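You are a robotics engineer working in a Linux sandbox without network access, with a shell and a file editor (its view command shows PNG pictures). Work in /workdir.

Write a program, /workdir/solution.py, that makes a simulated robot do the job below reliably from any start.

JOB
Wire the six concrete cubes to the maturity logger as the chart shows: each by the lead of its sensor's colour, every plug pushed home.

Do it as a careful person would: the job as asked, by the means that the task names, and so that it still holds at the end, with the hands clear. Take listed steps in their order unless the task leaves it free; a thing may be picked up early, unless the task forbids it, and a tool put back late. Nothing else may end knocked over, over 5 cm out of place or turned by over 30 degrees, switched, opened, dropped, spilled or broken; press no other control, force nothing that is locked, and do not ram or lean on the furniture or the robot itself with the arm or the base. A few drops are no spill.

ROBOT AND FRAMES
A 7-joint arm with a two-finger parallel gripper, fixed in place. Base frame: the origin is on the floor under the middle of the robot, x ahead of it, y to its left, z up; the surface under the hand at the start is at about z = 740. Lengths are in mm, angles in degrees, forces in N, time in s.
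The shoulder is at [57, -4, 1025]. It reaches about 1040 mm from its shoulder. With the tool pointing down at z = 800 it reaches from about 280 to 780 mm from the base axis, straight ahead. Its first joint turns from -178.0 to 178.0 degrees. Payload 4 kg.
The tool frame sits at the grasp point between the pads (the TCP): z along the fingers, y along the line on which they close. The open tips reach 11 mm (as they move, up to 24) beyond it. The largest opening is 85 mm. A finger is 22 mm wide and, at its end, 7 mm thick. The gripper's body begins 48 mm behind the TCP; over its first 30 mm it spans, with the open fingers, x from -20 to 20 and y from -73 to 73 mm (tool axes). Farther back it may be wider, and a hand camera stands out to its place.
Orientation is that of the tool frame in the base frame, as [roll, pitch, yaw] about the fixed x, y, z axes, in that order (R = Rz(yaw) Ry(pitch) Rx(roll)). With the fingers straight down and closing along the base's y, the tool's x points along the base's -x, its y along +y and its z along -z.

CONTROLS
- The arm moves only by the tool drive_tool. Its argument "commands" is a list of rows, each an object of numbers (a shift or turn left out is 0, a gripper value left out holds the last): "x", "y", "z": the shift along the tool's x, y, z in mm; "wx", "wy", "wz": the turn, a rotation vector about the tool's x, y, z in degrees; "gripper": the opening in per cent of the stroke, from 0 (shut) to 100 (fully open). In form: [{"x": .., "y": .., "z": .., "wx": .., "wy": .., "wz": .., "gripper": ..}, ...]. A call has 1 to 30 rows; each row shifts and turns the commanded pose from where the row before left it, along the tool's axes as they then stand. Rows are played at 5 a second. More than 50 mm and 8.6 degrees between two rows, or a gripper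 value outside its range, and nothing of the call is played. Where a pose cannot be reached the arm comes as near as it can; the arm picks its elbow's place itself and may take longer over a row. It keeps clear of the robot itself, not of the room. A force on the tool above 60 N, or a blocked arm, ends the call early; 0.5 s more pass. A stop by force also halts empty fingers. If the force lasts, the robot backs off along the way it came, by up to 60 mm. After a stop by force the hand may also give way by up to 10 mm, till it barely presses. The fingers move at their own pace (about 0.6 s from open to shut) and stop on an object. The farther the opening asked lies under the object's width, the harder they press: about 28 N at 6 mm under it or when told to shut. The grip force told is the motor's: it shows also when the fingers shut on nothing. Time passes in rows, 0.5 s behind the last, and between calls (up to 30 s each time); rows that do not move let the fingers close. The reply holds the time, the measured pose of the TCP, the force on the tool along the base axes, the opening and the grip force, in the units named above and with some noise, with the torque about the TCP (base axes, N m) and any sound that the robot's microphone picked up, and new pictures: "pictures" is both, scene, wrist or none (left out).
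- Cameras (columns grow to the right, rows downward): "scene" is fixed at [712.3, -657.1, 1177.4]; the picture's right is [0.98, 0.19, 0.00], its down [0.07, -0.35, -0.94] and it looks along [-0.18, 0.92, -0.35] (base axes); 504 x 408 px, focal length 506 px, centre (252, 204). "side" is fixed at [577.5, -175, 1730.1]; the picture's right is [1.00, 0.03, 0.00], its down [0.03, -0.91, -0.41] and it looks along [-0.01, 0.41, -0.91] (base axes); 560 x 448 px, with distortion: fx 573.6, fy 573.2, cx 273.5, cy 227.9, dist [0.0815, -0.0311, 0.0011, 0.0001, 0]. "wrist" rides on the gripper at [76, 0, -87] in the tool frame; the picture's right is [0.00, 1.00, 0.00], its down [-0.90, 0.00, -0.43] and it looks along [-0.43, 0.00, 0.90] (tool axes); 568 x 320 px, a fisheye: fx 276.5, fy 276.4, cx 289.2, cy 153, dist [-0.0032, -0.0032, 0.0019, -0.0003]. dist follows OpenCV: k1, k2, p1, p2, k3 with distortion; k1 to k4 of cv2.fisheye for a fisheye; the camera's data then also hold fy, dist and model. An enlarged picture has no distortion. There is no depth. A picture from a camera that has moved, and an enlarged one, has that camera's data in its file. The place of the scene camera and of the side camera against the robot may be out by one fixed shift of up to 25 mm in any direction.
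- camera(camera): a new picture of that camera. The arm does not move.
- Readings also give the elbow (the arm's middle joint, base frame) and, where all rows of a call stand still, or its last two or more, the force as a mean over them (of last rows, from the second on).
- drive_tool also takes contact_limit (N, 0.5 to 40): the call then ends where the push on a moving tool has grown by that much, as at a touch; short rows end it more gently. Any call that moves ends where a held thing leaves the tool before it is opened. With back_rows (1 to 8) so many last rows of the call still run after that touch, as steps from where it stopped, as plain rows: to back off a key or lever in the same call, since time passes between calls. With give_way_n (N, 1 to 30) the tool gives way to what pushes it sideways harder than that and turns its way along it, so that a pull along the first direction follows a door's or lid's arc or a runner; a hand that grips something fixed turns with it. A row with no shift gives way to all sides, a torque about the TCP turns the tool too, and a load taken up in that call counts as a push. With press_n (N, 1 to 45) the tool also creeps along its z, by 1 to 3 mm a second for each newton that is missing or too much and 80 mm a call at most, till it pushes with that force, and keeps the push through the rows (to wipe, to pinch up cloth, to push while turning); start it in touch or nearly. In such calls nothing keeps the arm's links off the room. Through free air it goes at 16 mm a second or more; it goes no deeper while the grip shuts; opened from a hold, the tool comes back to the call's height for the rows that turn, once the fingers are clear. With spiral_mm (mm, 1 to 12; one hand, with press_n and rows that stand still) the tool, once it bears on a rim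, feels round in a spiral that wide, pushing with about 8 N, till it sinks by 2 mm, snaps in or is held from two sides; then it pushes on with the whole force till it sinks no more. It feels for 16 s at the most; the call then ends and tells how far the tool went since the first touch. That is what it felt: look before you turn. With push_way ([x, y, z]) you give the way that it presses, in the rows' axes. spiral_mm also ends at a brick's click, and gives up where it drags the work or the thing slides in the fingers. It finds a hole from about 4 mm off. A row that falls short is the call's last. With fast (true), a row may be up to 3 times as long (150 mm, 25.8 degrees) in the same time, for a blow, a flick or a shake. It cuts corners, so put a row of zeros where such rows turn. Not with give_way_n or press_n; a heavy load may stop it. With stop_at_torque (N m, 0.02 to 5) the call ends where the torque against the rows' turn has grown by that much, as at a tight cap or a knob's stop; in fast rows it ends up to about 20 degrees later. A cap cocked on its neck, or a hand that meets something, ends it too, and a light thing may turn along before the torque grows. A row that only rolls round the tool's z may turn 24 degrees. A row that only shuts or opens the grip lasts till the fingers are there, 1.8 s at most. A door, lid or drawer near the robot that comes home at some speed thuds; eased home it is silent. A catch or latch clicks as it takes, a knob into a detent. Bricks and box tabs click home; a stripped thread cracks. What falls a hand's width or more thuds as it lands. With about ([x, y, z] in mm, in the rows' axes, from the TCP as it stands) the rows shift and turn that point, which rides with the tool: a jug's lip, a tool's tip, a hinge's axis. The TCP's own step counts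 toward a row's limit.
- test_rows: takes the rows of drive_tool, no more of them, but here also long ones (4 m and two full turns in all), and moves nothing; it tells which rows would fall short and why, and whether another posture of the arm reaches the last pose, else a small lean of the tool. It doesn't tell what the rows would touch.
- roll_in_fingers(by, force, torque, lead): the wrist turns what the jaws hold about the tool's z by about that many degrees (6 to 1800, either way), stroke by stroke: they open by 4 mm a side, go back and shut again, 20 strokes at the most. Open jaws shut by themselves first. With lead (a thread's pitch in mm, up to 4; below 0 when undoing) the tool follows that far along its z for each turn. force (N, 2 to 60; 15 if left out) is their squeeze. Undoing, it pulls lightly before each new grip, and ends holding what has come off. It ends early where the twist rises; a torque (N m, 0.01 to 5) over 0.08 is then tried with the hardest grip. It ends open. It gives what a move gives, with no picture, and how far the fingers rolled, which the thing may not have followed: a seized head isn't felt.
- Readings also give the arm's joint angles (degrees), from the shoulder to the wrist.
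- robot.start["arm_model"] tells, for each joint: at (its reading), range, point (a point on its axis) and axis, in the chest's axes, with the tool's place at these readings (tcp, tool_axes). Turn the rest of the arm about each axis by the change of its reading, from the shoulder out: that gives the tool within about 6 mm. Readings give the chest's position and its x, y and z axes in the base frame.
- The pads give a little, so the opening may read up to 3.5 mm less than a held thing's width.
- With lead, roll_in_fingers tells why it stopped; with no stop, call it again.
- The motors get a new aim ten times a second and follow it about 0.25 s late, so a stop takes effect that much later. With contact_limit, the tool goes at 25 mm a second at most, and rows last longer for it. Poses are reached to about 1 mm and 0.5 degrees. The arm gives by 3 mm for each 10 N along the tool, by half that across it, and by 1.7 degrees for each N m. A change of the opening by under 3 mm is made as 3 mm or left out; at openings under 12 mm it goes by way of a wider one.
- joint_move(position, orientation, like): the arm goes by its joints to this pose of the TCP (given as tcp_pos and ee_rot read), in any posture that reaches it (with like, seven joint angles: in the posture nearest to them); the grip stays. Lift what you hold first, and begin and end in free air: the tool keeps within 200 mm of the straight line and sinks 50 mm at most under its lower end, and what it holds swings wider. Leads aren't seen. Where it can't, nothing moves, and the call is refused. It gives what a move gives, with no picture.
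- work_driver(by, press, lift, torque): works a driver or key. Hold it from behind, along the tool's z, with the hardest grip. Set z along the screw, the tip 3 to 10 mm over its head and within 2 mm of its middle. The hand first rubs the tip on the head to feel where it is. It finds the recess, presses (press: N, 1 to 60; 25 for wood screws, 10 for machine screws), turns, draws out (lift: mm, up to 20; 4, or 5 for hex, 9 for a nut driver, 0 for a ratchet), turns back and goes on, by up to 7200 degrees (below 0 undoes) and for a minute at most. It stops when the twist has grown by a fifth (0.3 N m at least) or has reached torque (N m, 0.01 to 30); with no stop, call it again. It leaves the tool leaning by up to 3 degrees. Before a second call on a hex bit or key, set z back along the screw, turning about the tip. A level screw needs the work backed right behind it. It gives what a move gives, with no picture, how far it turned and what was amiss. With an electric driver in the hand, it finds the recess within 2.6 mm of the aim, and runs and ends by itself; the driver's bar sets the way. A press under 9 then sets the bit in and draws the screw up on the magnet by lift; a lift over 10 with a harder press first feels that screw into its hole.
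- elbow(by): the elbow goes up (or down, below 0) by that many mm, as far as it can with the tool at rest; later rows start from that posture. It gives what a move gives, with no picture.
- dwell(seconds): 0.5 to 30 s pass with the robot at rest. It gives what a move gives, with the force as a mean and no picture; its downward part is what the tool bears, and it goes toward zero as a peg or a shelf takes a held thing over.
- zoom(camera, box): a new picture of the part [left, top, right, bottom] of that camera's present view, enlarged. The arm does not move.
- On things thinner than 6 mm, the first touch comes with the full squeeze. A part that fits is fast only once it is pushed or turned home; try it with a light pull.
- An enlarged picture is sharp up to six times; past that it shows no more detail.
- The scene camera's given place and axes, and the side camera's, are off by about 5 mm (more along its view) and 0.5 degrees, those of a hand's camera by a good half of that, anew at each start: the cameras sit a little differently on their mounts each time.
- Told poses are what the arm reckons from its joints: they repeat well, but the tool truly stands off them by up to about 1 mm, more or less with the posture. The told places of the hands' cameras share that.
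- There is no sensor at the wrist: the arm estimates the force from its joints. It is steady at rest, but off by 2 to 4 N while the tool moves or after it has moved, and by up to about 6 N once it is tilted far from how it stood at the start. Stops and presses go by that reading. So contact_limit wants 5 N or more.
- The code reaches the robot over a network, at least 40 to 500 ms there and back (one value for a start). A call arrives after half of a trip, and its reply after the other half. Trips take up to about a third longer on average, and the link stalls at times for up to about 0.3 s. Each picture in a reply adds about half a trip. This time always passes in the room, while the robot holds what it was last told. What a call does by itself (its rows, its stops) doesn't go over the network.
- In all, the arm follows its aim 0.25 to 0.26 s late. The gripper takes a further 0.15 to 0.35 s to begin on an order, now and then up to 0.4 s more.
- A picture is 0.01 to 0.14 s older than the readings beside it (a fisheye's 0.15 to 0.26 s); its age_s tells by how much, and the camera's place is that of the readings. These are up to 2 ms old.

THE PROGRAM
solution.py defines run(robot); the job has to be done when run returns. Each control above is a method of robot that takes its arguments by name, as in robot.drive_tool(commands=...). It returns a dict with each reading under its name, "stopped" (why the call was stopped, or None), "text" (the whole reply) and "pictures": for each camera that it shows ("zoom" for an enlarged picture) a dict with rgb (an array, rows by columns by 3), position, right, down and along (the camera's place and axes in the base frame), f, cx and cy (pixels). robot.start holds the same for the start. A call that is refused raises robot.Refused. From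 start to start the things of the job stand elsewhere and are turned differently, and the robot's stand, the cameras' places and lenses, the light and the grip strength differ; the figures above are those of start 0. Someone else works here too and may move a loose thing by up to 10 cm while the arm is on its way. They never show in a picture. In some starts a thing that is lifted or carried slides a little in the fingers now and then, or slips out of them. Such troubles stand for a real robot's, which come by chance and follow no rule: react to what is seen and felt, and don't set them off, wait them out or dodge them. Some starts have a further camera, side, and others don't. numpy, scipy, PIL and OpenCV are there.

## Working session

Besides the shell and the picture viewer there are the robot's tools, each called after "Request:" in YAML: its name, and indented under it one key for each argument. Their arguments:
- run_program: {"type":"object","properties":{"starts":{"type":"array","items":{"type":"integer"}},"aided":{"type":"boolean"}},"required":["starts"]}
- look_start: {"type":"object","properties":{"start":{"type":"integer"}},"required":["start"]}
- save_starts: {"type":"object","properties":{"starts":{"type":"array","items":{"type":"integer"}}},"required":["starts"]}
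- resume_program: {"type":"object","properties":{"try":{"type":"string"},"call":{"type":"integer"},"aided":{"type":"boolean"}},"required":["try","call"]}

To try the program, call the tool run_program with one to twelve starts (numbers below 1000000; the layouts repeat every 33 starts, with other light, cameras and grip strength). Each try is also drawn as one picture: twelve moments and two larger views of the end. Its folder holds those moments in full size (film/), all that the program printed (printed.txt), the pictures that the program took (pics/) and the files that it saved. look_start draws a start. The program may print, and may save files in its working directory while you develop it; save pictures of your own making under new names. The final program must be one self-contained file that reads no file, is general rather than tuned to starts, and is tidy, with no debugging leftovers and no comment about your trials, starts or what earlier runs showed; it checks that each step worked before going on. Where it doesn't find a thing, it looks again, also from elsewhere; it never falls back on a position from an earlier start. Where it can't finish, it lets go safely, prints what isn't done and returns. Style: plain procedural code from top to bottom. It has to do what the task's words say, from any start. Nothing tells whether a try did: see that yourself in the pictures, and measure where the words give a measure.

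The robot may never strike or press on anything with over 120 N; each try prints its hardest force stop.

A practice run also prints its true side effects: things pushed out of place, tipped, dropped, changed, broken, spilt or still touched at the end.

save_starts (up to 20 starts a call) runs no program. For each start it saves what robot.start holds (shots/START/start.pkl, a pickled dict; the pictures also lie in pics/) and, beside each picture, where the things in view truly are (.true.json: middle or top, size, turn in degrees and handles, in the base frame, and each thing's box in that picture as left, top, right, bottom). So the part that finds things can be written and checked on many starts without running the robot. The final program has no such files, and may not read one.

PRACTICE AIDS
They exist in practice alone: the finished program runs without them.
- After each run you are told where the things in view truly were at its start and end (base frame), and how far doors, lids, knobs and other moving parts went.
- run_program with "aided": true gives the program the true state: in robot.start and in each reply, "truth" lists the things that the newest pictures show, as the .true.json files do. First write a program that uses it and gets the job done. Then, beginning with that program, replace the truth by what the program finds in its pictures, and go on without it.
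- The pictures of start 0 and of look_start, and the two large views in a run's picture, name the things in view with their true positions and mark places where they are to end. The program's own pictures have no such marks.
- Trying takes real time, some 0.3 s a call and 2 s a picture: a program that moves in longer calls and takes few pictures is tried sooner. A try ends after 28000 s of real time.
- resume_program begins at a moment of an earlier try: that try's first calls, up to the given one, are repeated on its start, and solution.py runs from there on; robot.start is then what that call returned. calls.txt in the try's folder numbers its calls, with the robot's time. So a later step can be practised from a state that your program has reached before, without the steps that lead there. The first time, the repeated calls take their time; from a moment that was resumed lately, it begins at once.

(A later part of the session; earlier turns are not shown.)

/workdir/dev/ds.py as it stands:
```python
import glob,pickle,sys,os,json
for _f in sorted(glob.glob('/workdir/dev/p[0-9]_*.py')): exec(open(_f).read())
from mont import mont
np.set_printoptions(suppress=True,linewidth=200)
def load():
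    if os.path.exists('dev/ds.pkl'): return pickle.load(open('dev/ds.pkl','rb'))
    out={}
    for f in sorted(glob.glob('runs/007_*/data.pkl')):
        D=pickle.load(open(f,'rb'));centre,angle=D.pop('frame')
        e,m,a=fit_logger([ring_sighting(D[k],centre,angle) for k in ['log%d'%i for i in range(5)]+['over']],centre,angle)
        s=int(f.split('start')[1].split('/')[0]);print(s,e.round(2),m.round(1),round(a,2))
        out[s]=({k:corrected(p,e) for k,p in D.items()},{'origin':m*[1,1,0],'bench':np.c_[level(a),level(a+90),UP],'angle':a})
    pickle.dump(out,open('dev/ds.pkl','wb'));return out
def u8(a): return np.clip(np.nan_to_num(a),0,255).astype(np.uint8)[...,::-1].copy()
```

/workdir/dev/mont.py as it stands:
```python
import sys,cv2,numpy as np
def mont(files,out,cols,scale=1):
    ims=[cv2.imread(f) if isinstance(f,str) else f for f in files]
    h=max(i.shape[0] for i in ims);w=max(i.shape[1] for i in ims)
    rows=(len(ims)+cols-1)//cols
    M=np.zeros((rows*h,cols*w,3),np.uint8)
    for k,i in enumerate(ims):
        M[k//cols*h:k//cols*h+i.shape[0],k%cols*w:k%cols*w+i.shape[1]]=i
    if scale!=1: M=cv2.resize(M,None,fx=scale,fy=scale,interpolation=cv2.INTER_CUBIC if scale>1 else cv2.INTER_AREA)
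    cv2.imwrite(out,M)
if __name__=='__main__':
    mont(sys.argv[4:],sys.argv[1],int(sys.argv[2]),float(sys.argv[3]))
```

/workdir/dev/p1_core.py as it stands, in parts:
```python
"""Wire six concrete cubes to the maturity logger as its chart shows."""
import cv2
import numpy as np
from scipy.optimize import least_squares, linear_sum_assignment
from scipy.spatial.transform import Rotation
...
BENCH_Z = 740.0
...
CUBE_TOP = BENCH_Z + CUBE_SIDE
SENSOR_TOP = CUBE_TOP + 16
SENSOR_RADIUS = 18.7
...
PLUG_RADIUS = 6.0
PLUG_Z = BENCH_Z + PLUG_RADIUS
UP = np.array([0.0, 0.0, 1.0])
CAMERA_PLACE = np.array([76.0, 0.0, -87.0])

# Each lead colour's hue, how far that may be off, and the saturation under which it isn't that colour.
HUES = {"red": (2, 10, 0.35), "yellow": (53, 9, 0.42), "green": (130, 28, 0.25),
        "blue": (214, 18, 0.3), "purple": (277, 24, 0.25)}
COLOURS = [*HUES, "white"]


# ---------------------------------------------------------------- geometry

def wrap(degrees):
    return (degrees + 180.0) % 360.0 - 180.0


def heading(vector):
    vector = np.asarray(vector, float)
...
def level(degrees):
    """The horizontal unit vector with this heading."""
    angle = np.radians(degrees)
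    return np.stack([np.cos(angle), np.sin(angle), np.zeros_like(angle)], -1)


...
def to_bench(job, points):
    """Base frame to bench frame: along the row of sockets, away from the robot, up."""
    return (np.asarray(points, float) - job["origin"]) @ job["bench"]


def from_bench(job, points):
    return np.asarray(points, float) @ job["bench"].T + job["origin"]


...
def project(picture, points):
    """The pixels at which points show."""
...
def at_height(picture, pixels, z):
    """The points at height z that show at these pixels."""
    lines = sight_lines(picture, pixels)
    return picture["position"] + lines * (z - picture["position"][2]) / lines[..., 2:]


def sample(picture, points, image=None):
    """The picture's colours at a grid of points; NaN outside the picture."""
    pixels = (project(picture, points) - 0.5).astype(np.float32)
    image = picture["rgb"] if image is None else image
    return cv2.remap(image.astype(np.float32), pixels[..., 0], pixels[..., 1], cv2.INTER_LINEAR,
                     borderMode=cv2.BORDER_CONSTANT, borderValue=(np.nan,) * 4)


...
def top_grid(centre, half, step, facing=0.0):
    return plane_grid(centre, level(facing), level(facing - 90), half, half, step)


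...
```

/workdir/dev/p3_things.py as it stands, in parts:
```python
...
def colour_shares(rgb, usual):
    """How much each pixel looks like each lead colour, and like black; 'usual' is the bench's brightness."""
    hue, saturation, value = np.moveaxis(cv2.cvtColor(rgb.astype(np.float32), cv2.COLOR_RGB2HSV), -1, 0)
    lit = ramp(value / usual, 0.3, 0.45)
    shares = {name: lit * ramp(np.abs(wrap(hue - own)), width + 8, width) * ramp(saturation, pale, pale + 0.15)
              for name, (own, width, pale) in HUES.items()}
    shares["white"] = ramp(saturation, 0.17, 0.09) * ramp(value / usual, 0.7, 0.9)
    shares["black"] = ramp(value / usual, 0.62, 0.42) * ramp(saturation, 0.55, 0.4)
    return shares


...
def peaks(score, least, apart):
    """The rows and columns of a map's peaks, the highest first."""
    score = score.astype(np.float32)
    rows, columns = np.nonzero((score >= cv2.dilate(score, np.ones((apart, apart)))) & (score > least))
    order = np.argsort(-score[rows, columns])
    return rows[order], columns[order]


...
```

View /workdir/dev/a.png

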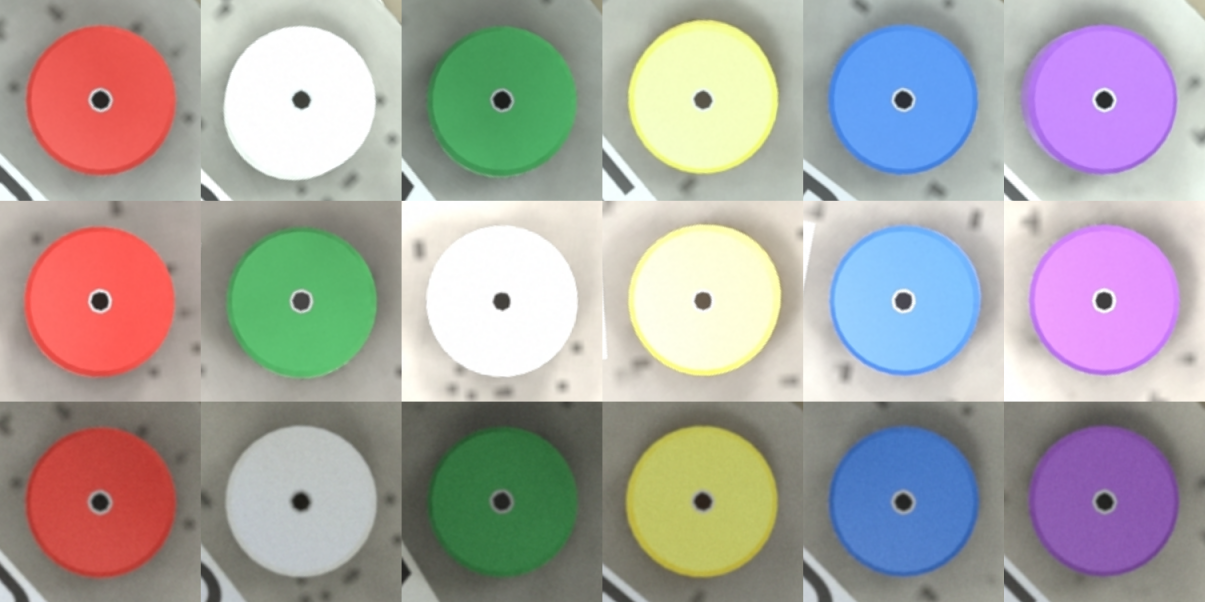

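```bash
cd /workdir; sed -i 's/^SENSOR_TOP = CUBE_TOP + 16/SENSOR_TOP = CUBE_TOP + 15.3/' dev/p1_core.py
python3 - <<'E'
s=open('/workdir/dev/p1_core.py').read()
s=s.replace('''UP = np.array([0.0''','''CHART_SIZE = (430.0, 305.0)
CHART_LEAN = 30.0
CHART_ROWS = 229.0 - 32.8 * np.arange(6)
SWATCH_COLUMN, SWATCH_SIZE, DIGIT_COLUMN = -64.0, (60.0, 18.0), 127.0
UP = np.array([0.0''',1)
open('/workdir/dev/p1_core.py','w').write(s)
E
cat > dev/p4_chart.py <<'E'


# ---------------------------------------------------------------- reading the chart

def swatches_in(picture):
    """The pixels of the largest oblong patch of each colour, top row first."""
    shares = colour_shares(picture["rgb"], np.median(picture["rgb"].max(2)))
    patches = {}
    for name in HUES:
        mask = cv2.morphologyEx((shares[name] > 0.5).astype(np.uint8), cv2.MORPH_OPEN, np.ones((7, 7)))
        outlines = cv2.findContours(mask, cv2.RETR_EXTERNAL, cv2.CHAIN_APPROX_NONE)[0]
        patches[name] = []
        for outline in sorted(outlines, key=cv2.contourArea, reverse=True):
            box = cv2.minAreaRect(outline)
            if cv2.contourArea(outline) > 0.75 * np.prod(box[1]) and 2 < max(box[1]) / min(box[1]) < 6:
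                corners = cv2.boxPoints(box) + 0.5
                corners = corners[np.argsort(corners[:, 0])]
                patches[name].append(np.array([corners[:2].mean(0), corners[2:].mean(0)]))
    if not all(patches.values()):
        return []
    return sorted(((name, ends[0]) for name, ends in patches.items()), key=lambda item: item[1][:, 1].mean())


def on_chart(stand, right, up):
    """Points on the chart, whose lower edge has its middle and heading in 'stand'."""
    axes = Rotation.from_euler("ZX", [stand[2], -CHART_LEAN], degrees=True).as_matrix()
    right, up = np.broadcast_arrays(right, up)
    return np.array([stand[0], stand[1], BENCH_Z]) + right[..., None] * axes[:, 0] + up[..., None] * axes[:, 2]


def glyph(ink):
    """A mask of a digit, cut to its outline and brought to a common size."""
    left, top, width, height = cv2.boundingRect(ink)
    cut = cv2.resize(ink[top:top + height, left:left + width].astype(np.float32), (16, 24), interpolation=cv2.INTER_AREA)
    cut = cv2.GaussianBlur(cut, (0, 0), 1.0)
    return (cut - cut.mean()).ravel() / (cut.std() * np.sqrt(cut.size) + 1e-9)


def digit_glyphs():
    return np.array([glyph(cv2.putText(np.zeros((140, 140), np.uint8), str(digit), (20, 115),
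                                       cv2.FONT_HERSHEY_SIMPLEX, 4, 1, 14)) for digit in range(1, 7)])


def read_chart(picture, angle):
    """Each colour's channel and where the chart stands; None if it doesn't read clearly."""
    swatches = swatches_in(picture)
    if not swatches:
        return None
    pixels = np.array([ends for _, ends in swatches])
    ends = SWATCH_COLUMN + np.array([-0.5, 0.5]) * SWATCH_SIZE[0]
    guess = [*at_height(picture, pixels[-1, 0], BENCH_Z + CHART_ROWS[-1])[:2], angle]
    fits = [least_squares(lambda stand: (project(picture, on_chart(stand, ends, np.delete(CHART_ROWS, gap)[:, None]))
                                         - pixels).ravel(), guess) for gap in range(6)]
    white_row = int(np.argmin([fit.cost for fit in fits]))
    stand, names = fits[white_row].x, [name for name, _ in swatches]
    names.insert(white_row, "white")

    glyphs = []
    for height in CHART_ROWS:
        cell = on_chart(stand, DIGIT_COLUMN + np.arange(-40, 40, 0.5), height - np.arange(-24, 24, 0.5)[:, None])
        grey = np.nan_to_num(sample(picture, cell).mean(2))
        ink = (grey < (np.median(grey) + np.percentile(grey, 1)) / 2).astype(np.uint8)
        _, labels, stats, middles = cv2.connectedComponentsWithStats(ink)
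        tall = [i for i in range(1, len(stats)) if 32 < stats[i, cv2.CC_STAT_HEIGHT] < 70]
        if not tall:
            return None
        glyphs.append(glyph((labels == min(tall, key=lambda i: np.linalg.norm(middles[i] - [80, 48]))).astype(np.uint8)))
    likeness = np.array(glyphs) @ digit_glyphs().T
    rows, digits = linear_sum_assignment(-likeness)
    print(np.round(likeness[rows, digits],2), (likeness.argmax(1)==digits).all(), np.round(np.sort([f.cost for f in fits])[:2]))
    if likeness[rows, digits].min() < 0.4:
        return None
    return {name: int(digit) + 1 for name, digit in zip(names, digits)}, stand
E
cat > dev/t8.py <<'E'
from ds import *
D=load();ims=[]
for s,(P,job) in D.items():
    p=P['chart'];r=read_chart(p,job['angle'])
    im=u8(p['rgb'])
    if r:
        print(s,list(r[0].items()),to_bench(job,[*r[1][:2],0]).round(),round(wrap(r[1][2]-job['angle']),1))
        pts=on_chart(r[1],np.array([-1,1,1,-1])*215.,np.array([0,0,305.,305]))
        cv2.polylines(im,[project(p,pts).round().astype(np.int32)],True,(255,0,255),1)
        for q in project(p,on_chart(r[1],DIGIT_COLUMN,CHART_ROWS)): cv2.circle(im,tuple(q.round().astype(int)),2,(0,0,255),-1)
    else: print(s,None)
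    ims.append(im[:380])
mont(ims,'dev/a.png',4,0.6)
E
python3 dev/t8.py
```

```text
[0.71 0.15 0.83 0.94 0.96 0.37] False [  6. 642.]
0 None
[0.73 0.13 0.87 0.93 0.95 0.43] False [  3. 604.]
1 None
[0.64 0.12 0.87 0.93 0.95 0.4 ] False [  5. 659.]
11 None
[0.66 0.09 0.84 0.93 0.94 0.41] False [ 14. 657.]
13 None
[0.72 0.14 0.89 0.91 0.94 0.4 ] False [  2. 663.]
15 None
[0.72 0.1  0.81 0.91 0.94 0.37] False [  6. 635.]
18 None
[0.69 0.12 0.85 0.91 0.94 0.34] False [  7. 710.]
19 None
[0.7  0.13 0.82 0.91 0.95 0.37] False [  7. 617.]
2 None
[0.69 0.12 0.82 0.95 0.94 0.37] False [  4. 645.]
4 None
[0.71 0.09 0.84 0.92 0.95 0.39] False [  5. 684.]
6 None
[0.69 0.13 0.88 0.95 0.95 0.39] False [  3. 589.]
7 None
```

View /workdir/dev/a.png

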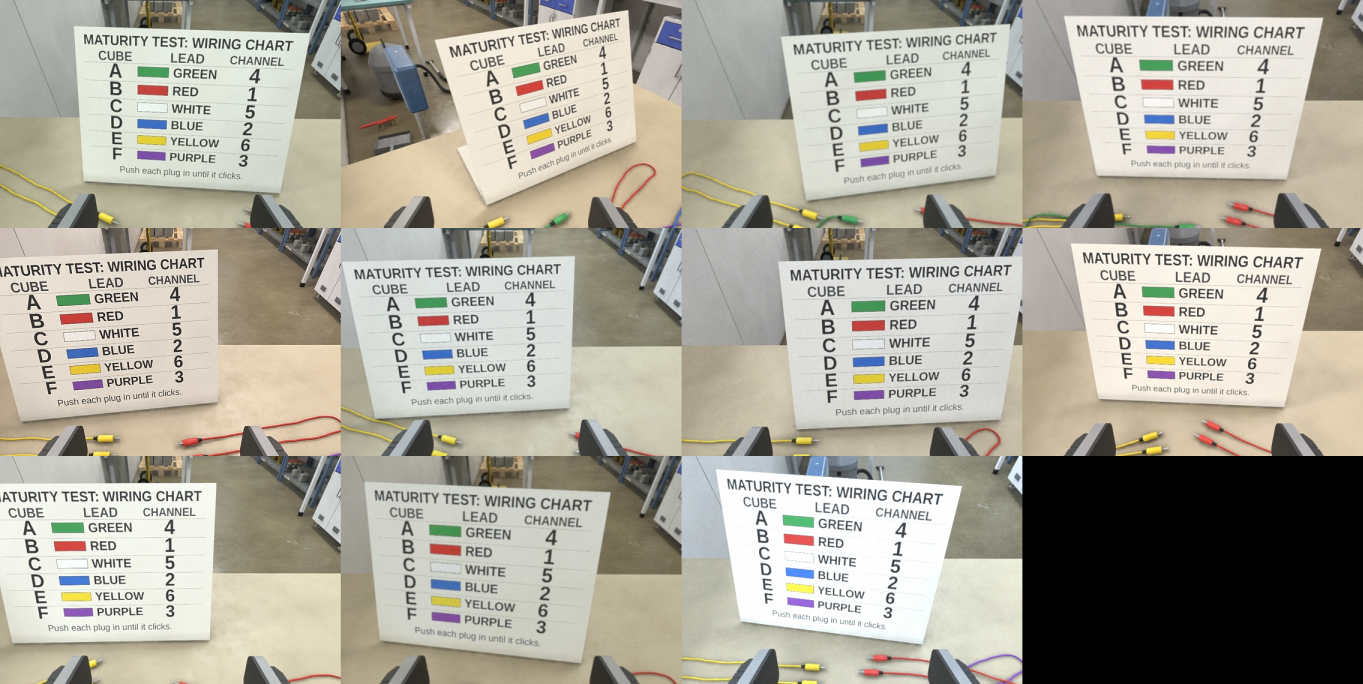

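```bash
cd /workdir; python3 - <<'E'
s=open('/workdir/dev/p1_core.py').read()
s=s.replace('import cv2\n','from itertools import product\n\nimport cv2\n',1)
s=s.replace('''COLOURS = [*HUES, "white"]
''','''COLOURS = [*HUES, "white"]

# The digits 1 to 6 as pen strokes.
DIGITS = [[(1, 4), (5, 1), (5, 15), (1, 15), (9, 15)],
          [(1, 4), (3, 1), (7, 1), (9, 4), (8, 7), (2, 12), (1, 15), (9, 15)],
          [(1, 4), (3, 1), (7, 1), (9, 4), (5, 8), (9, 11), (7, 15), (3, 15), (1, 12)],
          [(7, 15), (7, 1), (1, 11), (9, 11)],
          [(8, 1), (2, 1), (1, 8), (5, 6), (9, 9), (8, 14), (4, 15), (1, 13)],
          [(9, 3), (6, 1), (2, 3), (1, 10), (3, 15), (7, 15), (9, 11), (7, 7), (1, 9)]]
''')
open('/workdir/dev/p1_core.py','w').write(s)
s=open('/workdir/dev/p4_chart.py').read()
a=s.index('def swatches_in');b=s.index('def on_chart')
s=s[:a]+'''def oblongs(mask):
    """The left and right ends, in pixels, of the three largest oblong patches in a mask."""
    mask = cv2.morphologyEx(mask.astype(np.uint8), cv2.MORPH_OPEN, np.ones((7, 7)))
    found = []
    for outline in sorted(cv2.findContours(mask, cv2.RETR_EXTERNAL, cv2.CHAIN_APPROX_NONE)[0], key=len, reverse=True):
        box = cv2.minAreaRect(outline)
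        if cv2.contourArea(outline) > 0.7 * np.prod(box[1]) and 2 < max(box[1]) / min(box[1]) < 7:
            corners = np.array(sorted(cv2.boxPoints(box).tolist())) + 0.5
            found.append(corners.reshape(2, 2, 2).mean(1))
    return found[:3]


def swatches_in(picture):
    """The chart's coloured swatches, top row first: one oblong of each colour, in a close column."""
    shares = colour_shares(picture["rgb"], np.median(picture["rgb"].max(2)))
    columns = [np.array(column) for column in product(*[oblongs(shares[name] > 0.5) for name in HUES])]
    if not columns:
        return []
    column = min(columns, key=lambda ends: ends[:, :, 0].std(0).sum() + 0.2 * ends[:, :, 1].std(0).sum())
    return sorted(zip(HUES, column), key=lambda item: item[1][:, 1].mean())


'''+s[b:]
a=s.index('def digit_glyphs');b=s.index('def read_chart')
s=s[:a]+s[b:]
s=s.replace('''    likeness = np.array(glyphs) @ digit_glyphs().T
''','''    drawn = [glyph(cv2.polylines(np.zeros((110, 80), np.uint8), [np.int32(pen) * 5 + 12], False, 1, 13)) for pen in DIGITS]
    likeness = np.array(glyphs) @ np.array(drawn).T
''').replace("    if likeness[rows, digits].min() < 0.4:","    if likeness[rows, digits].min() < 0.6 or fits[white_row].cost > 200:")
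open('/workdir/dev/p4_chart.py','w').write(s)
E
python3 dev/t8.py
```

```text
[0.85 0.92 0.94 0.97 0.8  0.89] True [  6. 642.]
0 [('green', 4), ('red', 1), ('white', 5), ('blue', 2), ('yellow', 6), ('purple', 3)] [ 21. 345.   0.] -4.7
[0.86 0.94 0.92 0.96 0.84 0.87] True [  3. 604.]
1 [('green', 4), ('red', 1), ('white', 5), ('blue', 2), ('yellow', 6), ('purple', 3)] [120. 338.   0.] -2.4
[0.81 0.92 0.91 0.95 0.82 0.88] True [  5. 659.]
11 [('green', 4), ('red', 1), ('white', 5), ('blue', 2), ('yellow', 6), ('purple', 3)] [118. 353.   0.] 9.4
[0.81 0.93 0.85 0.95 0.8  0.85] True [ 14. 657.]
13 [('green', 4), ('red', 1), ('white', 5), ('blue', 2), ('yellow', 6), ('purple', 3)] [ -1. 353.   0.] -1.0
[0.85 0.93 0.92 0.97 0.84 0.92] True [  2. 663.]
15 [('green', 4), ('red', 1), ('white', 5), ('blue', 2), ('yellow', 6), ('purple', 3)] [-100.  361.    0.] 7.1
[0.84 0.94 0.91 0.96 0.84 0.89] True [  6. 635.]
18 [('green', 4), ('red', 1), ('white', 5), ('blue', 2), ('yellow', 6), ('purple', 3)] [-82. 358.   0.] 3.7
[0.83 0.93 0.93 0.97 0.83 0.87] True [  7. 710.]
19 [('green', 4), ('red', 1), ('white', 5), ('blue', 2), ('yellow', 6), ('purple', 3)] [100. 329.   0.] 3.2
[0.83 0.94 0.93 0.96 0.77 0.89] True [  7. 617.]
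2 [('green', 4), ('red', 1), ('white', 5), ('blue', 2), ('yellow', 6), ('purple', 3)] [ -6. 366.   0.] -2.6
[0.83 0.94 0.92 0.96 0.87 0.88] True [  4. 645.]
4 [('green', 4), ('red', 1), ('white', 5), ('blue', 2), ('yellow', 6), ('purple', 3)] [-126.  356.    0.] 0.6
[0.83 0.93 0.89 0.95 0.83 0.88] True [  5. 684.]
6 [('green', 4), ('red', 1), ('white', 5), ('blue', 2), ('yellow', 6), ('purple', 3)] [-69. 333.   0.] -7.8
[0.83 0.91 0.91 0.95 0.83 0.86] True [  3. 589.]
7 [('green', 4), ('red', 1), ('white', 5), ('blue', 2), ('yellow', 6), ('purple', 3)] [-51. 358.   0.] -8.2
```

View /workdir/dev/a.png

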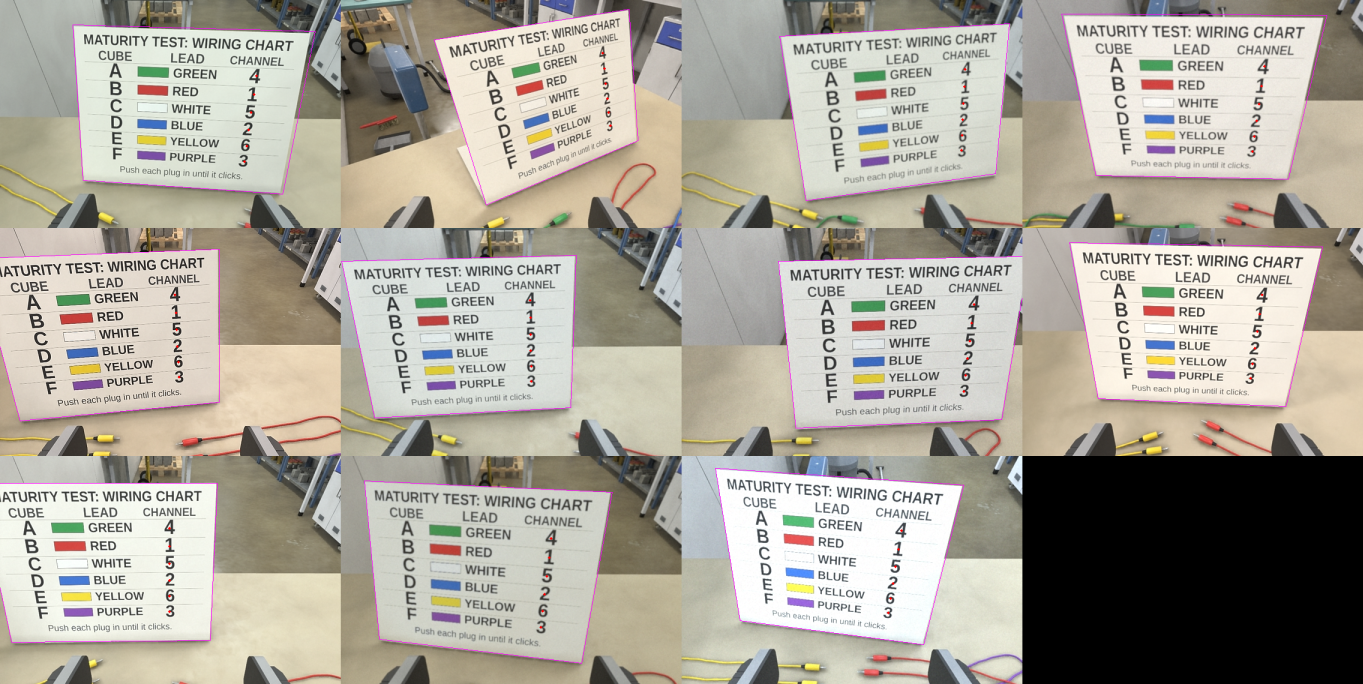

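```bash
cd /workdir; sed -i '/print(np.round(likeness/d' dev/p4_chart.py
python3 - <<'E'
s=open('/workdir/dev/p1_core.py').read()
s=s.replace('from scipy.optimize import least_squares, linear_sum_assignment','from scipy.optimize import least_squares, linear_sum_assignment, minimize')
s=s.replace('PLUG_Z = BENCH_Z + PLUG_RADIUS\n','''PLUG_Z = BENCH_Z + PLUG_RADIUS
BOOT_END, BARREL_BACK, BARREL_FRONT, PIN_TIP = -26.0, -18.0, 12.0, 26.0  # from the plug's middle
''')
open('/workdir/dev/p1_core.py','w').write(s)
E
cat > dev/p5_plugs.py <<'E'


# ---------------------------------------------------------------- seeing the plugs

def patch(back, front, inner, outer):
    """Points [along, across] on both sides of a plug's axis."""
    across = np.arange(inner, outer + 0.1)
    return np.stack(np.meshgrid(np.arange(back, front + 0.1), np.r_[-across, across]), -1).reshape(-1, 2)


PLUG_PATTERN = {"barrel": patch(BARREL_BACK + 1, BARREL_FRONT - 1, 0.5, 5),
                "beside": np.vstack([patch(BARREL_BACK, BARREL_FRONT, 7, 9), patch(BARREL_FRONT + 1, BARREL_FRONT + 4, 3, 7),
                                     patch(BARREL_BACK - 4, BARREL_BACK - 1, 0.5, 7)]),
                "boot": patch(BOOT_END + 2, BARREL_BACK - 1, 0.5, 2),
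                "beside boot": patch(BOOT_END, BARREL_BACK - 2, 6, 8)}


def plug_score(mean_over, own, black):
    """How much like a plug something is, from the means of two maps over the parts of the pattern."""
    body = mean_over(own, "barrel") - mean_over(own, "beside")
    boot = mean_over(black, "boot") - 0.6 * mean_over(black, "beside boot")
    return body * (0.5 + 0.5 * np.clip(boot, 0, 1))


def shares_of(picture):
    return colour_shares(picture["rgb"], np.percentile(picture["rgb"].max(2), 65))


def score_at(picture, own, black, place, pin):
    """The score for a plug at a place, with its pin along a direction."""
    across = np.cross(pin, place - picture["position"])
    axes = np.array([pin, across / np.linalg.norm(across)])
    return plug_score(lambda image, part: np.nan_to_num(sample(picture, place + PLUG_PATTERN[part][None] @ axes, image)).mean(),
                      own, black)


def plugs_in(picture, colour, near, half):
    """The plugs of a colour that lie level round a place, the clearest first."""
    shares = shares_of(picture)
    grid = top_grid(near, half, 1.0)
    own, black = (np.nan_to_num(sample(picture, grid, shares[name])) for name in (colour, "black"))
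    headings = np.arange(0, 360, 10.0)
    scores = []
    for way in headings:
        def mean_over(image, part):
            columns, rows = np.round(PLUG_PATTERN[part] @ level(np.array([way, way + 90]))[:, :2] * [1, -1]).astype(int).T + 28
            kernel = np.zeros((57, 57), np.float32)
            np.add.at(kernel, (rows, columns), 1 / len(rows))
            return cv2.filter2D(image, -1, kernel, borderType=cv2.BORDER_CONSTANT)
        scores.append(plug_score(mean_over, own, black))

    found = []
    for row, column in list(zip(*peaks(np.max(scores, 0), 0.2, 15)))[:5]:
        start = np.array([*grid[row, column, :2], headings[np.argmax([score[row, column] for score in scores])]])
        fit = minimize(lambda p: -score_at(picture, shares[colour], shares["black"], np.array([*p[:2], near[2]]), level(p[2])),
                       start, method="Nelder-Mead",
                       options={"initial_simplex": start + np.diag([1.0, 1.0, 4.0, 0.0])[:, :3], "xatol": 0.1, "fatol": 0.01})
        found.append({"colour": colour, "score": -fit.fun, "place": np.array([*fit.x[:2], near[2]]), "heading": fit.x[2]})
    return sorted(found, key=lambda plug: -plug["score"])
E
cat > dev/t9.py <<'E'
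from ds import *
import time
D=load();ims=[]
print(json.load(open(glob.glob('shots/0/pics/*side.true.json')[0]))[:2] if glob.glob('shots/0/pics/*side.true.json') else os.listdir('shots/0'))
for s,(P,job) in D.items():
    p=P['plugs0'];im=u8(p['rgb']);out=[];t=time.time()
    for c in COLOURS:
        f=plugs_in(p,c,from_bench(job,[0,170,PLUG_Z]),230)
        out.append(c[0]+' '+','.join('%.2f'%x['score'] for x in f))
        for x in f:
            a,b=project(p,x['place']+np.outer([-26,26],level(x['heading']))).round().astype(int)
            cv2.arrowedLine(im,tuple(a),tuple(b),(255,0,255) if x['score']>.4 else (0,0,0),1)
    print(s,' | '.join(out),round(time.time()-t,1));ims.append(im[:400])
mont(ims,'dev/a.png',3,0.9)
E
python3 dev/t9.py
```

```text
Traceback (most recent call last):
  File "/workdir/dev/t9.py", line 4, in <module>
    print(json.load(open(glob.glob('shots/0/pics/*side.true.json')[0]))[:2] if glob.glob('shots/0/pics/*side.true.json') else os.listdir('shots/0'))
          ~~~~~~~~~~~~~~~~~~~~~~~~~~~~~~~~~~~~~~~~~~~~~~~~~~~~~~~~~~~~~^^^^
KeyError: slice(None, 2, None)
```

View /workdir/dev/a.png

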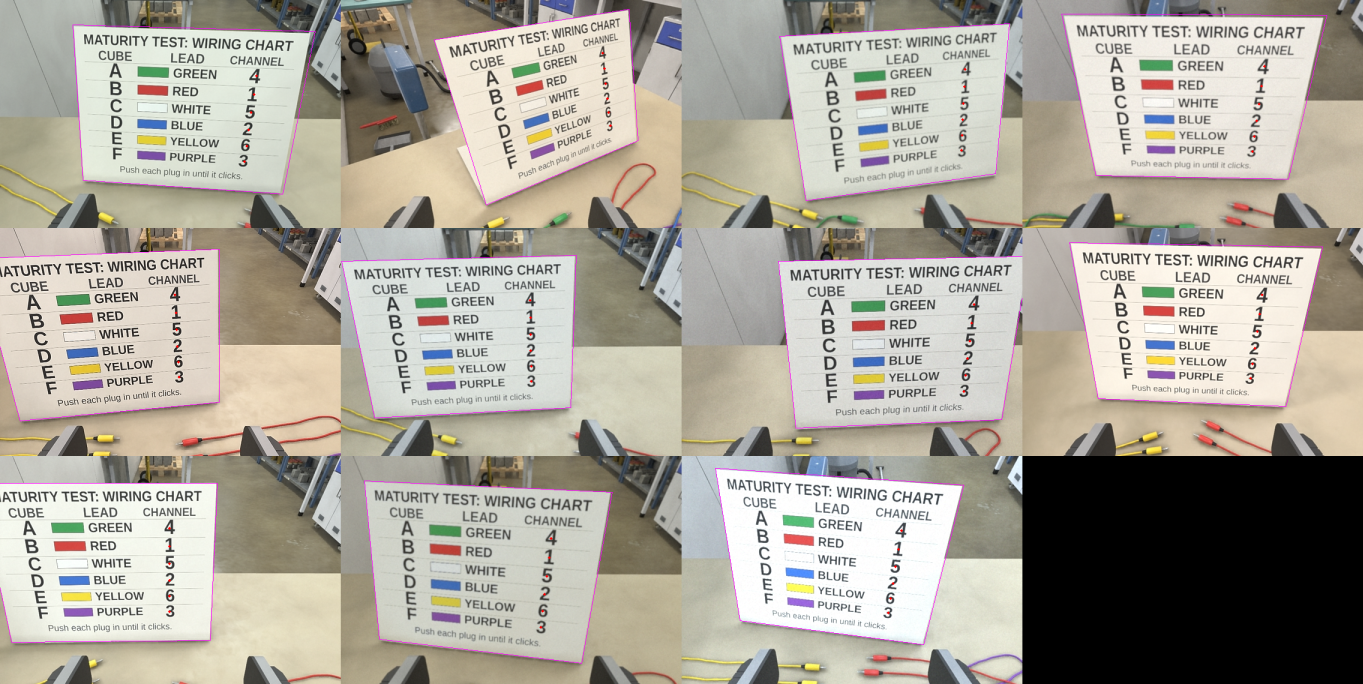

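```bash
cd /workdir; sed -i '/json.load/d' dev/t9.py; head -c 600 shots/0/pics/*side.true.json | tr -d ' \n'; echo; python3 dev/t9.py
```

```text
{"time_s":0.0,"things":[{"name":"greenprobelead","centre":[534.0,343.0,742.0],"corners":[[661.0,252.0,746.0],[440.0,442.0,742.0],[422.0,424.0,742.0],[631.0,231.0,746.0]],"top_z":746.0,"box":[198,155,319,255]},{"name":"greenprobeplug","centre":[645.0,212.0,746.0],"size":[12.0,12.0,52.0],"yaw":-145.0,"tilt":90,"foot_top_z":[739.0,753.0],"box":[302,254,320,278]},{"name":"greenprobeplug","centre":[675.0,233.0,746.0],"size":[12.0,12.0,52.0],"yaw":36.0,"tilt":90,"foot_top_z":[739.0,753.0],"box":[319,245,336,267]},{"name":
0 r 0.97,0.37 | y 0.63,0.54,0.29 | g 0.99,0.99,0.34,0.34 | b 0.98,0.68,0.29,0.25,0.21 | p 0.99,0.99,0.31,0.31,0.28 | w 0.97,0.96,0.42,0.31,0.21 8.5
1 r 0.97,0.97,0.43,0.41,0.41 | y 0.86,0.85,0.45,0.43,0.18 | g 0.98,0.98,0.34,0.33 | b 0.98,0.97,0.33,0.32,0.20 | p 0.98,0.98,0.29,0.25 | w 0.99,0.98,0.54,0.44,0.36 8.0
11 r 0.96,0.95,0.38 | y 0.91,0.91,0.37,0.36 | g 0.99,0.98,0.42,0.29,0.29 | b 0.97,0.95,0.36,0.35,0.26 | p 0.95,0.95,0.31,0.31 | w 0.84,0.84,0.47,0.46,0.40 8.1
13 r 0.98,0.98,0.38,0.38,0.17 | y 0.84,0.81,0.40,0.37,0.27 | g 0.98,0.98,0.31,0.31,0.28 | b 0.96,0.92,0.34,0.33,0.24 | p 0.99,0.98,0.31,0.31 | w 0.95,0.95,0.48,0.47,0.21 8.0
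15 r 0.98,0.96,0.40,0.39,0.20 | y 0.88,0.87,0.43,0.42,0.19 | g 0.98,0.97,0.51,0.31,0.31 | b 0.96,0.96,0.34,0.34 | p 0.99,0.99,0.34,0.34 | w 0.99,0.99,0.36,0.35,0.33 7.8
18 r 0.98,0.96,0.36,0.36 | y 0.92,0.89,0.38,0.38 | g 0.99,0.99,0.32,0.32,0.24 | b 0.97,0.97,0.36,0.35 | p 0.96,0.96,0.32,0.32 | w 0.91,0.88,0.39,0.23,0.17 8.0
19 r 0.98,0.98,0.40,0.40,0.22 | y 0.89,0.79,0.39,0.35 | g 0.99,0.99,0.32,0.32,0.23 | b 0.98,0.98,0.35,0.35 | p 0.97,0.97,0.35,0.33 | w 0.97,0.95,0.45,0.43,0.42 8.0
2 r 0.85,0.84,0.36,0.35,0.29 | y 0.54,0.35,0.23 | g 0.93,0.92,0.30,0.30 | b 0.93,0.92,0.29,0.28 | p 0.89,0.86,0.31,0.28 | w 0.96,0.96,0.43,0.36,0.25 7.9
4 r 0.99,0.99,0.40,0.38 | y 0.90,0.88,0.37,0.36,0.17 | g 0.95,0.93,0.36,0.24 | b 0.99,0.99,0.35,0.34,0.24 | p 0.98,0.97,0.31,0.31 | w 0.98,0.97,0.43,0.42,0.41 7.7
6 r 0.97,0.97,0.42,0.40,0.23 | y 0.88,0.75,0.41,0.39,0.32 | g 0.95,0.93,0.34,0.34,0.22 | b 0.94,0.86,0.33,0.33 | p 0.98,0.75,0.28,0.27 | w 0.97,0.95,0.45,0.42,0.41 7.9
7 r 0.99,0.99,0.35,0.34 | y 0.86,0.75,0.32,0.28 | g 0.99,0.99,0.34,0.34 | b 0.97,0.97,0.39,0.38,0.25 | p 0.99,0.99,0.35,0.35 | w 0.87,0.78,0.49,0.36,0.19 8.6
```

View /workdir/dev/a.png

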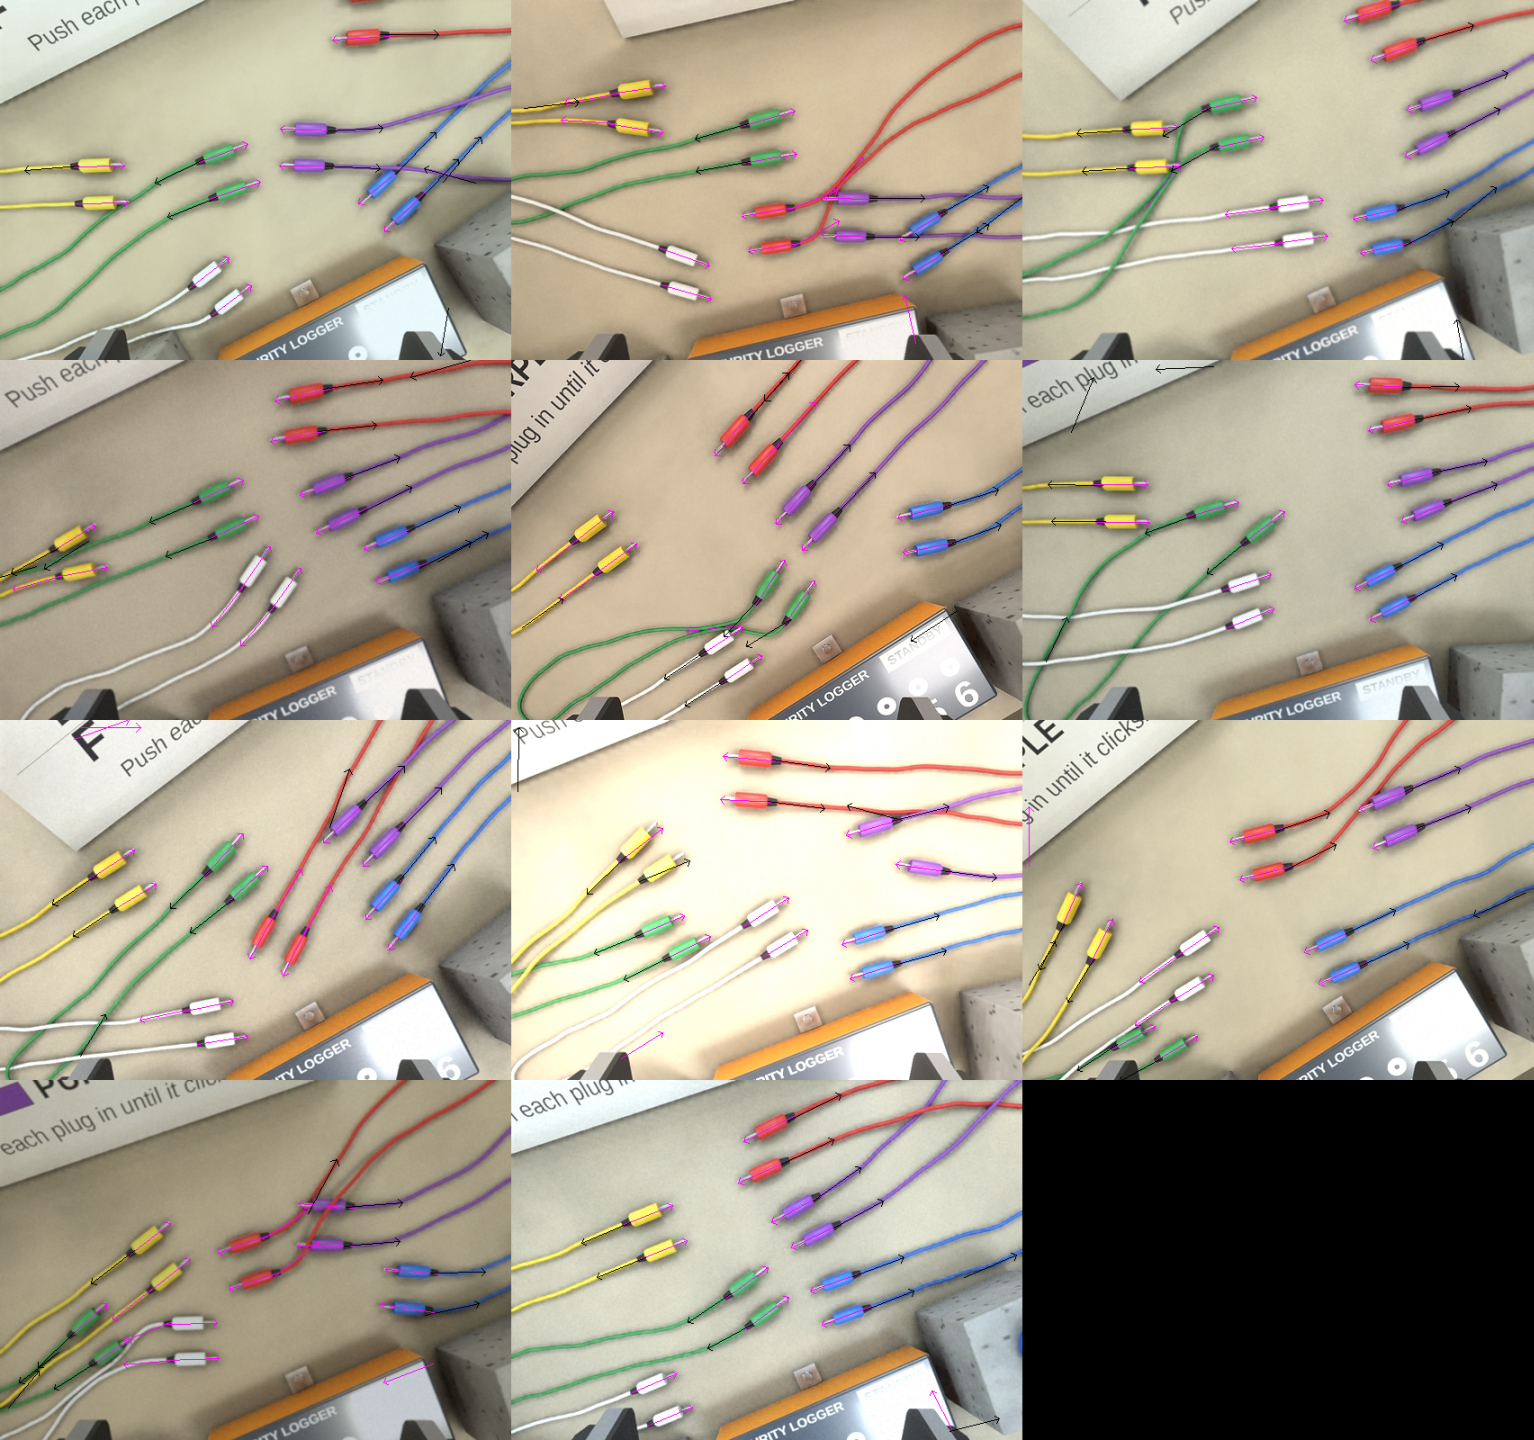

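```bash
cd /workdir; cat > dev/t10.py <<'E'
from ds import *
D=load()
for s,(P,job) in D.items():
    T=[t for f in glob.glob('shots/%d/pics/*.true.json'%s) for t in json.load(open(f))['things'] if t['name']=='yellow probe plug']
    p=P['plugs0'];hsv=cv2.cvtColor(p['rgb'].astype(np.float32),cv2.COLOR_RGB2HSV)
    f=plugs_in(p,'yellow',np.array(T[0]['centre']),45)[0]
    ax=level(np.array([f['heading'],f['heading']+90]));o=[]
    for part in('barrel','beside'):
        v=sample(p,f['place']+PLUG_PATTERN[part][None]@ax,hsv)[0]
        o.append('h%s s%s v%d'%(np.percentile(v[:,0],[10,50,90]).round(),np.percentile(v[:,1],[10,50,90]).round(2),np.median(v[:,2])))
    e=min((np.linalg.norm(f['place']-t['centre']),t['yaw']) for t in T)
    print(s,*o,round(e[0],1),round(wrap(2*(e[1]+90-f['heading']))/2,1))
E
python3 dev/t10.py
```

```text
0 h[55. 61. 64.] s[0.47 0.53 0.7 ] v236 h[49. 52. 56.] s[0.17 0.22 0.4 ] v140 1.5 0.8
1 h[48. 50. 53.] s[0.57 0.66 0.76] v241 h[37. 39. 43.] s[0.26 0.29 0.49] v136 2.3 1.3
11 h[53. 55. 57.] s[0.56 0.63 0.7 ] v253 h[47. 50. 70.] s[0.15 0.22 0.41] v151 2.3 0.8
13 h[50. 51. 52.] s[0.62 0.69 0.72] v231 h[38. 42. 46.] s[0.18 0.25 0.45] v130 2.2 0.2
15 h[47. 50. 52.] s[0.6  0.67 0.79] v252 h[34. 36. 42.] s[0.24 0.27 0.51] v131 2.5 -0.8
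18 h[53. 55. 57.] s[0.58 0.64 0.71] v234 h[48. 51. 54.] s[0.14 0.19 0.42] v133 1.3 0.5
19 h[50. 53. 57.] s[0.56 0.66 0.77] v251 h[40. 43. 49.] s[0.17 0.23 0.49] v129 0.3 -0.1
2 h[42. 59. 60.] s[0.31 0.55 0.73] v254 h[35. 37. 60.] s[0.19 0.25 0.31] v216 1.5 6.0
4 h[50. 52. 57.] s[0.56 0.68 0.79] v242 h[43. 46. 53.] s[0.18 0.27 0.52] v115 1.7 -1.5
6 h[51. 56. 58.] s[0.55 0.6  0.75] v193 h[41. 44. 50.] s[0.23 0.29 0.47] v112 0.3 -0.4
7 h[54. 59. 60.] s[0.51 0.58 0.73] v253 h[50. 56. 67.] s[0.09 0.14 0.36] v139 0.3 0.1
```

```bash
cd /workdir; sed -i 's/"yellow": (53, 9, 0.42)/"yellow": (56, 11, 0.36)/' dev/p1_core.py; sed -i 's/pale, pale + 0.15/pale, pale + 0.12/' dev/p3_things.py
cat > dev/t10.py <<'E'
from ds import *
D=load()
for s,(P,job) in D.items():
    T={tuple(t['centre']):t for f in glob.glob('shots/%d/pics/*.true.json'%s) for t in json.load(open(f))['things'] if 'plug' in t['name']}
    o=[]
    for c,t in T.items():
        col=t['name'].split()[0]
        for k in ('plugs1','plugs2','plugs0'):
            p=P[k];px=project(p,np.array(c))
            if 40<px[0]<528 and 40<px[1]<400:
                f=min(plugs_in(p,col,np.array([*c[:2],PLUG_Z]),45)[:2],key=lambda f:np.linalg.norm(f['place']-c))
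                d=(f['place']-c)@level(np.array([f['heading'],f['heading']+90])).T
                o.append('%s%s %.2f(%.1f,%.1f)'%(col[0],k[-1],f['score'],*d));break
    print(s,*o)
E
python3 dev/t10.py
```

```text
0 g1 1.00(0.6,-2.3) g0 0.99(0.1,-1.6) w1 0.99(-0.8,-1.6) w1 0.98(-0.6,-1.7) b2 0.99(1.7,0.2) b2 0.84(2.3,0.8) y0 0.82(-0.7,-0.3) y0 0.85(-1.1,-1.2)
1 g0 0.99(-0.4,0.5) g0 0.99(-0.3,0.1) r1 0.97(0.5,0.4) r1 0.96(0.3,0.9) w1 0.99(-1.0,0.6) w1 0.99(-0.7,-0.2) b2 1.00(1.3,-0.8) b2 1.00(0.9,-0.3) y0 0.84(-2.3,0.1) y0 0.82(-1.5,0.3)
11 g0 0.99(-0.7,-0.1) g0 0.99(-0.6,-0.4) r0 0.94(-0.7,-1.4) w1 0.90(0.3,0.8) w1 0.89(0.7,0.4) b2 0.98(-0.7,-0.4) b2 1.00(0.6,-0.7) y0 0.89(-2.0,-1.2) y0 0.87(-2.2,-1.2)
13 g0 0.99(0.2,1.4) g0 0.99(-0.3,1.6) r2 1.00(-0.2,-0.7) w1 0.99(2.0,1.4) w1 0.99(2.0,2.1) b2 0.97(-0.6,-2.3) b2 1.00(-0.0,-1.9) y1 0.96(-1.0,1.0) y0 0.75(-1.5,1.1)
15 g1 1.00(1.1,1.3) g1 0.99(1.0,0.8) r0 0.98(1.3,-0.7) r0 0.96(1.1,-1.1) w1 0.99(-0.0,1.1) w1 1.00(0.3,0.9) b2 1.00(1.0,-0.9) b2 1.00(1.0,-0.2) y0 0.88(-2.5,0.2) y0 0.87(-2.5,0.4)
18 g1 0.99(0.9,-0.1) g0 0.99(-0.2,0.0) r0 0.96(-0.4,0.1) w1 0.90(0.6,1.1) w1 0.86(1.2,-0.1) b2 1.00(0.4,-1.3) b2 1.00(0.6,-0.4) y0 0.86(-1.2,0.8) y0 0.86(-1.9,1.0)
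19 g0 0.99(1.5,-0.4) g0 0.99(0.7,-0.1) r1 0.96(-1.8,0.2) r1 0.95(-1.7,-0.2) w1 0.99(1.1,1.0) w1 0.98(0.7,0.6) b2 1.00(-0.5,0.1) b2 1.00(-0.6,0.2) y0 0.89(0.2,0.0) y0 0.86(0.2,-0.0)
2 g1 1.00(-0.0,0.9) g1 1.00(-0.1,1.3) r0 0.89(2.0,-0.2) r0 0.90(2.5,-0.8) w1 1.00(0.5,1.1) w1 0.99(-0.0,0.9) b2 0.98(1.9,-1.5) b2 0.99(2.0,-1.1) y0 0.45(-0.9,-2.7) y0 0.63(-0.8,-1.3)
4 g1 0.99(-0.3,-0.3) g1 0.96(-0.4,-0.0) r0 0.99(0.0,0.4) r0 0.99(-0.2,0.6) w1 1.00(1.1,-0.3) w1 0.98(0.6,-0.6) b0 0.99(0.6,0.0) b2 1.00(0.6,-0.3) y0 0.86(-0.3,-0.6) y0 0.88(-1.0,-0.9)
6 g1 0.90(0.1,-0.4) g1 0.94(0.3,0.1) r1 0.96(-0.9,-0.1) r0 0.97(-0.4,-0.2) w1 1.00(1.1,0.4) w1 1.00(0.7,0.3) b2 0.90(-1.1,-0.0) b2 1.00(-0.7,-0.6) y1 0.99(1.4,-0.8) y0 0.82(0.2,-0.0)
7 g1 1.00(2.0,0.2) g1 1.00(2.3,0.2) r0 0.99(-1.1,-0.1) r0 0.99(-0.9,-0.4) w1 0.88(0.6,0.7) w1 0.88(0.7,-0.2) b2 1.00(0.4,-0.3) b2 1.00(0.5,-0.0) y0 0.93(-0.1,-0.1) y0 0.94(-0.2,-0.3)
```

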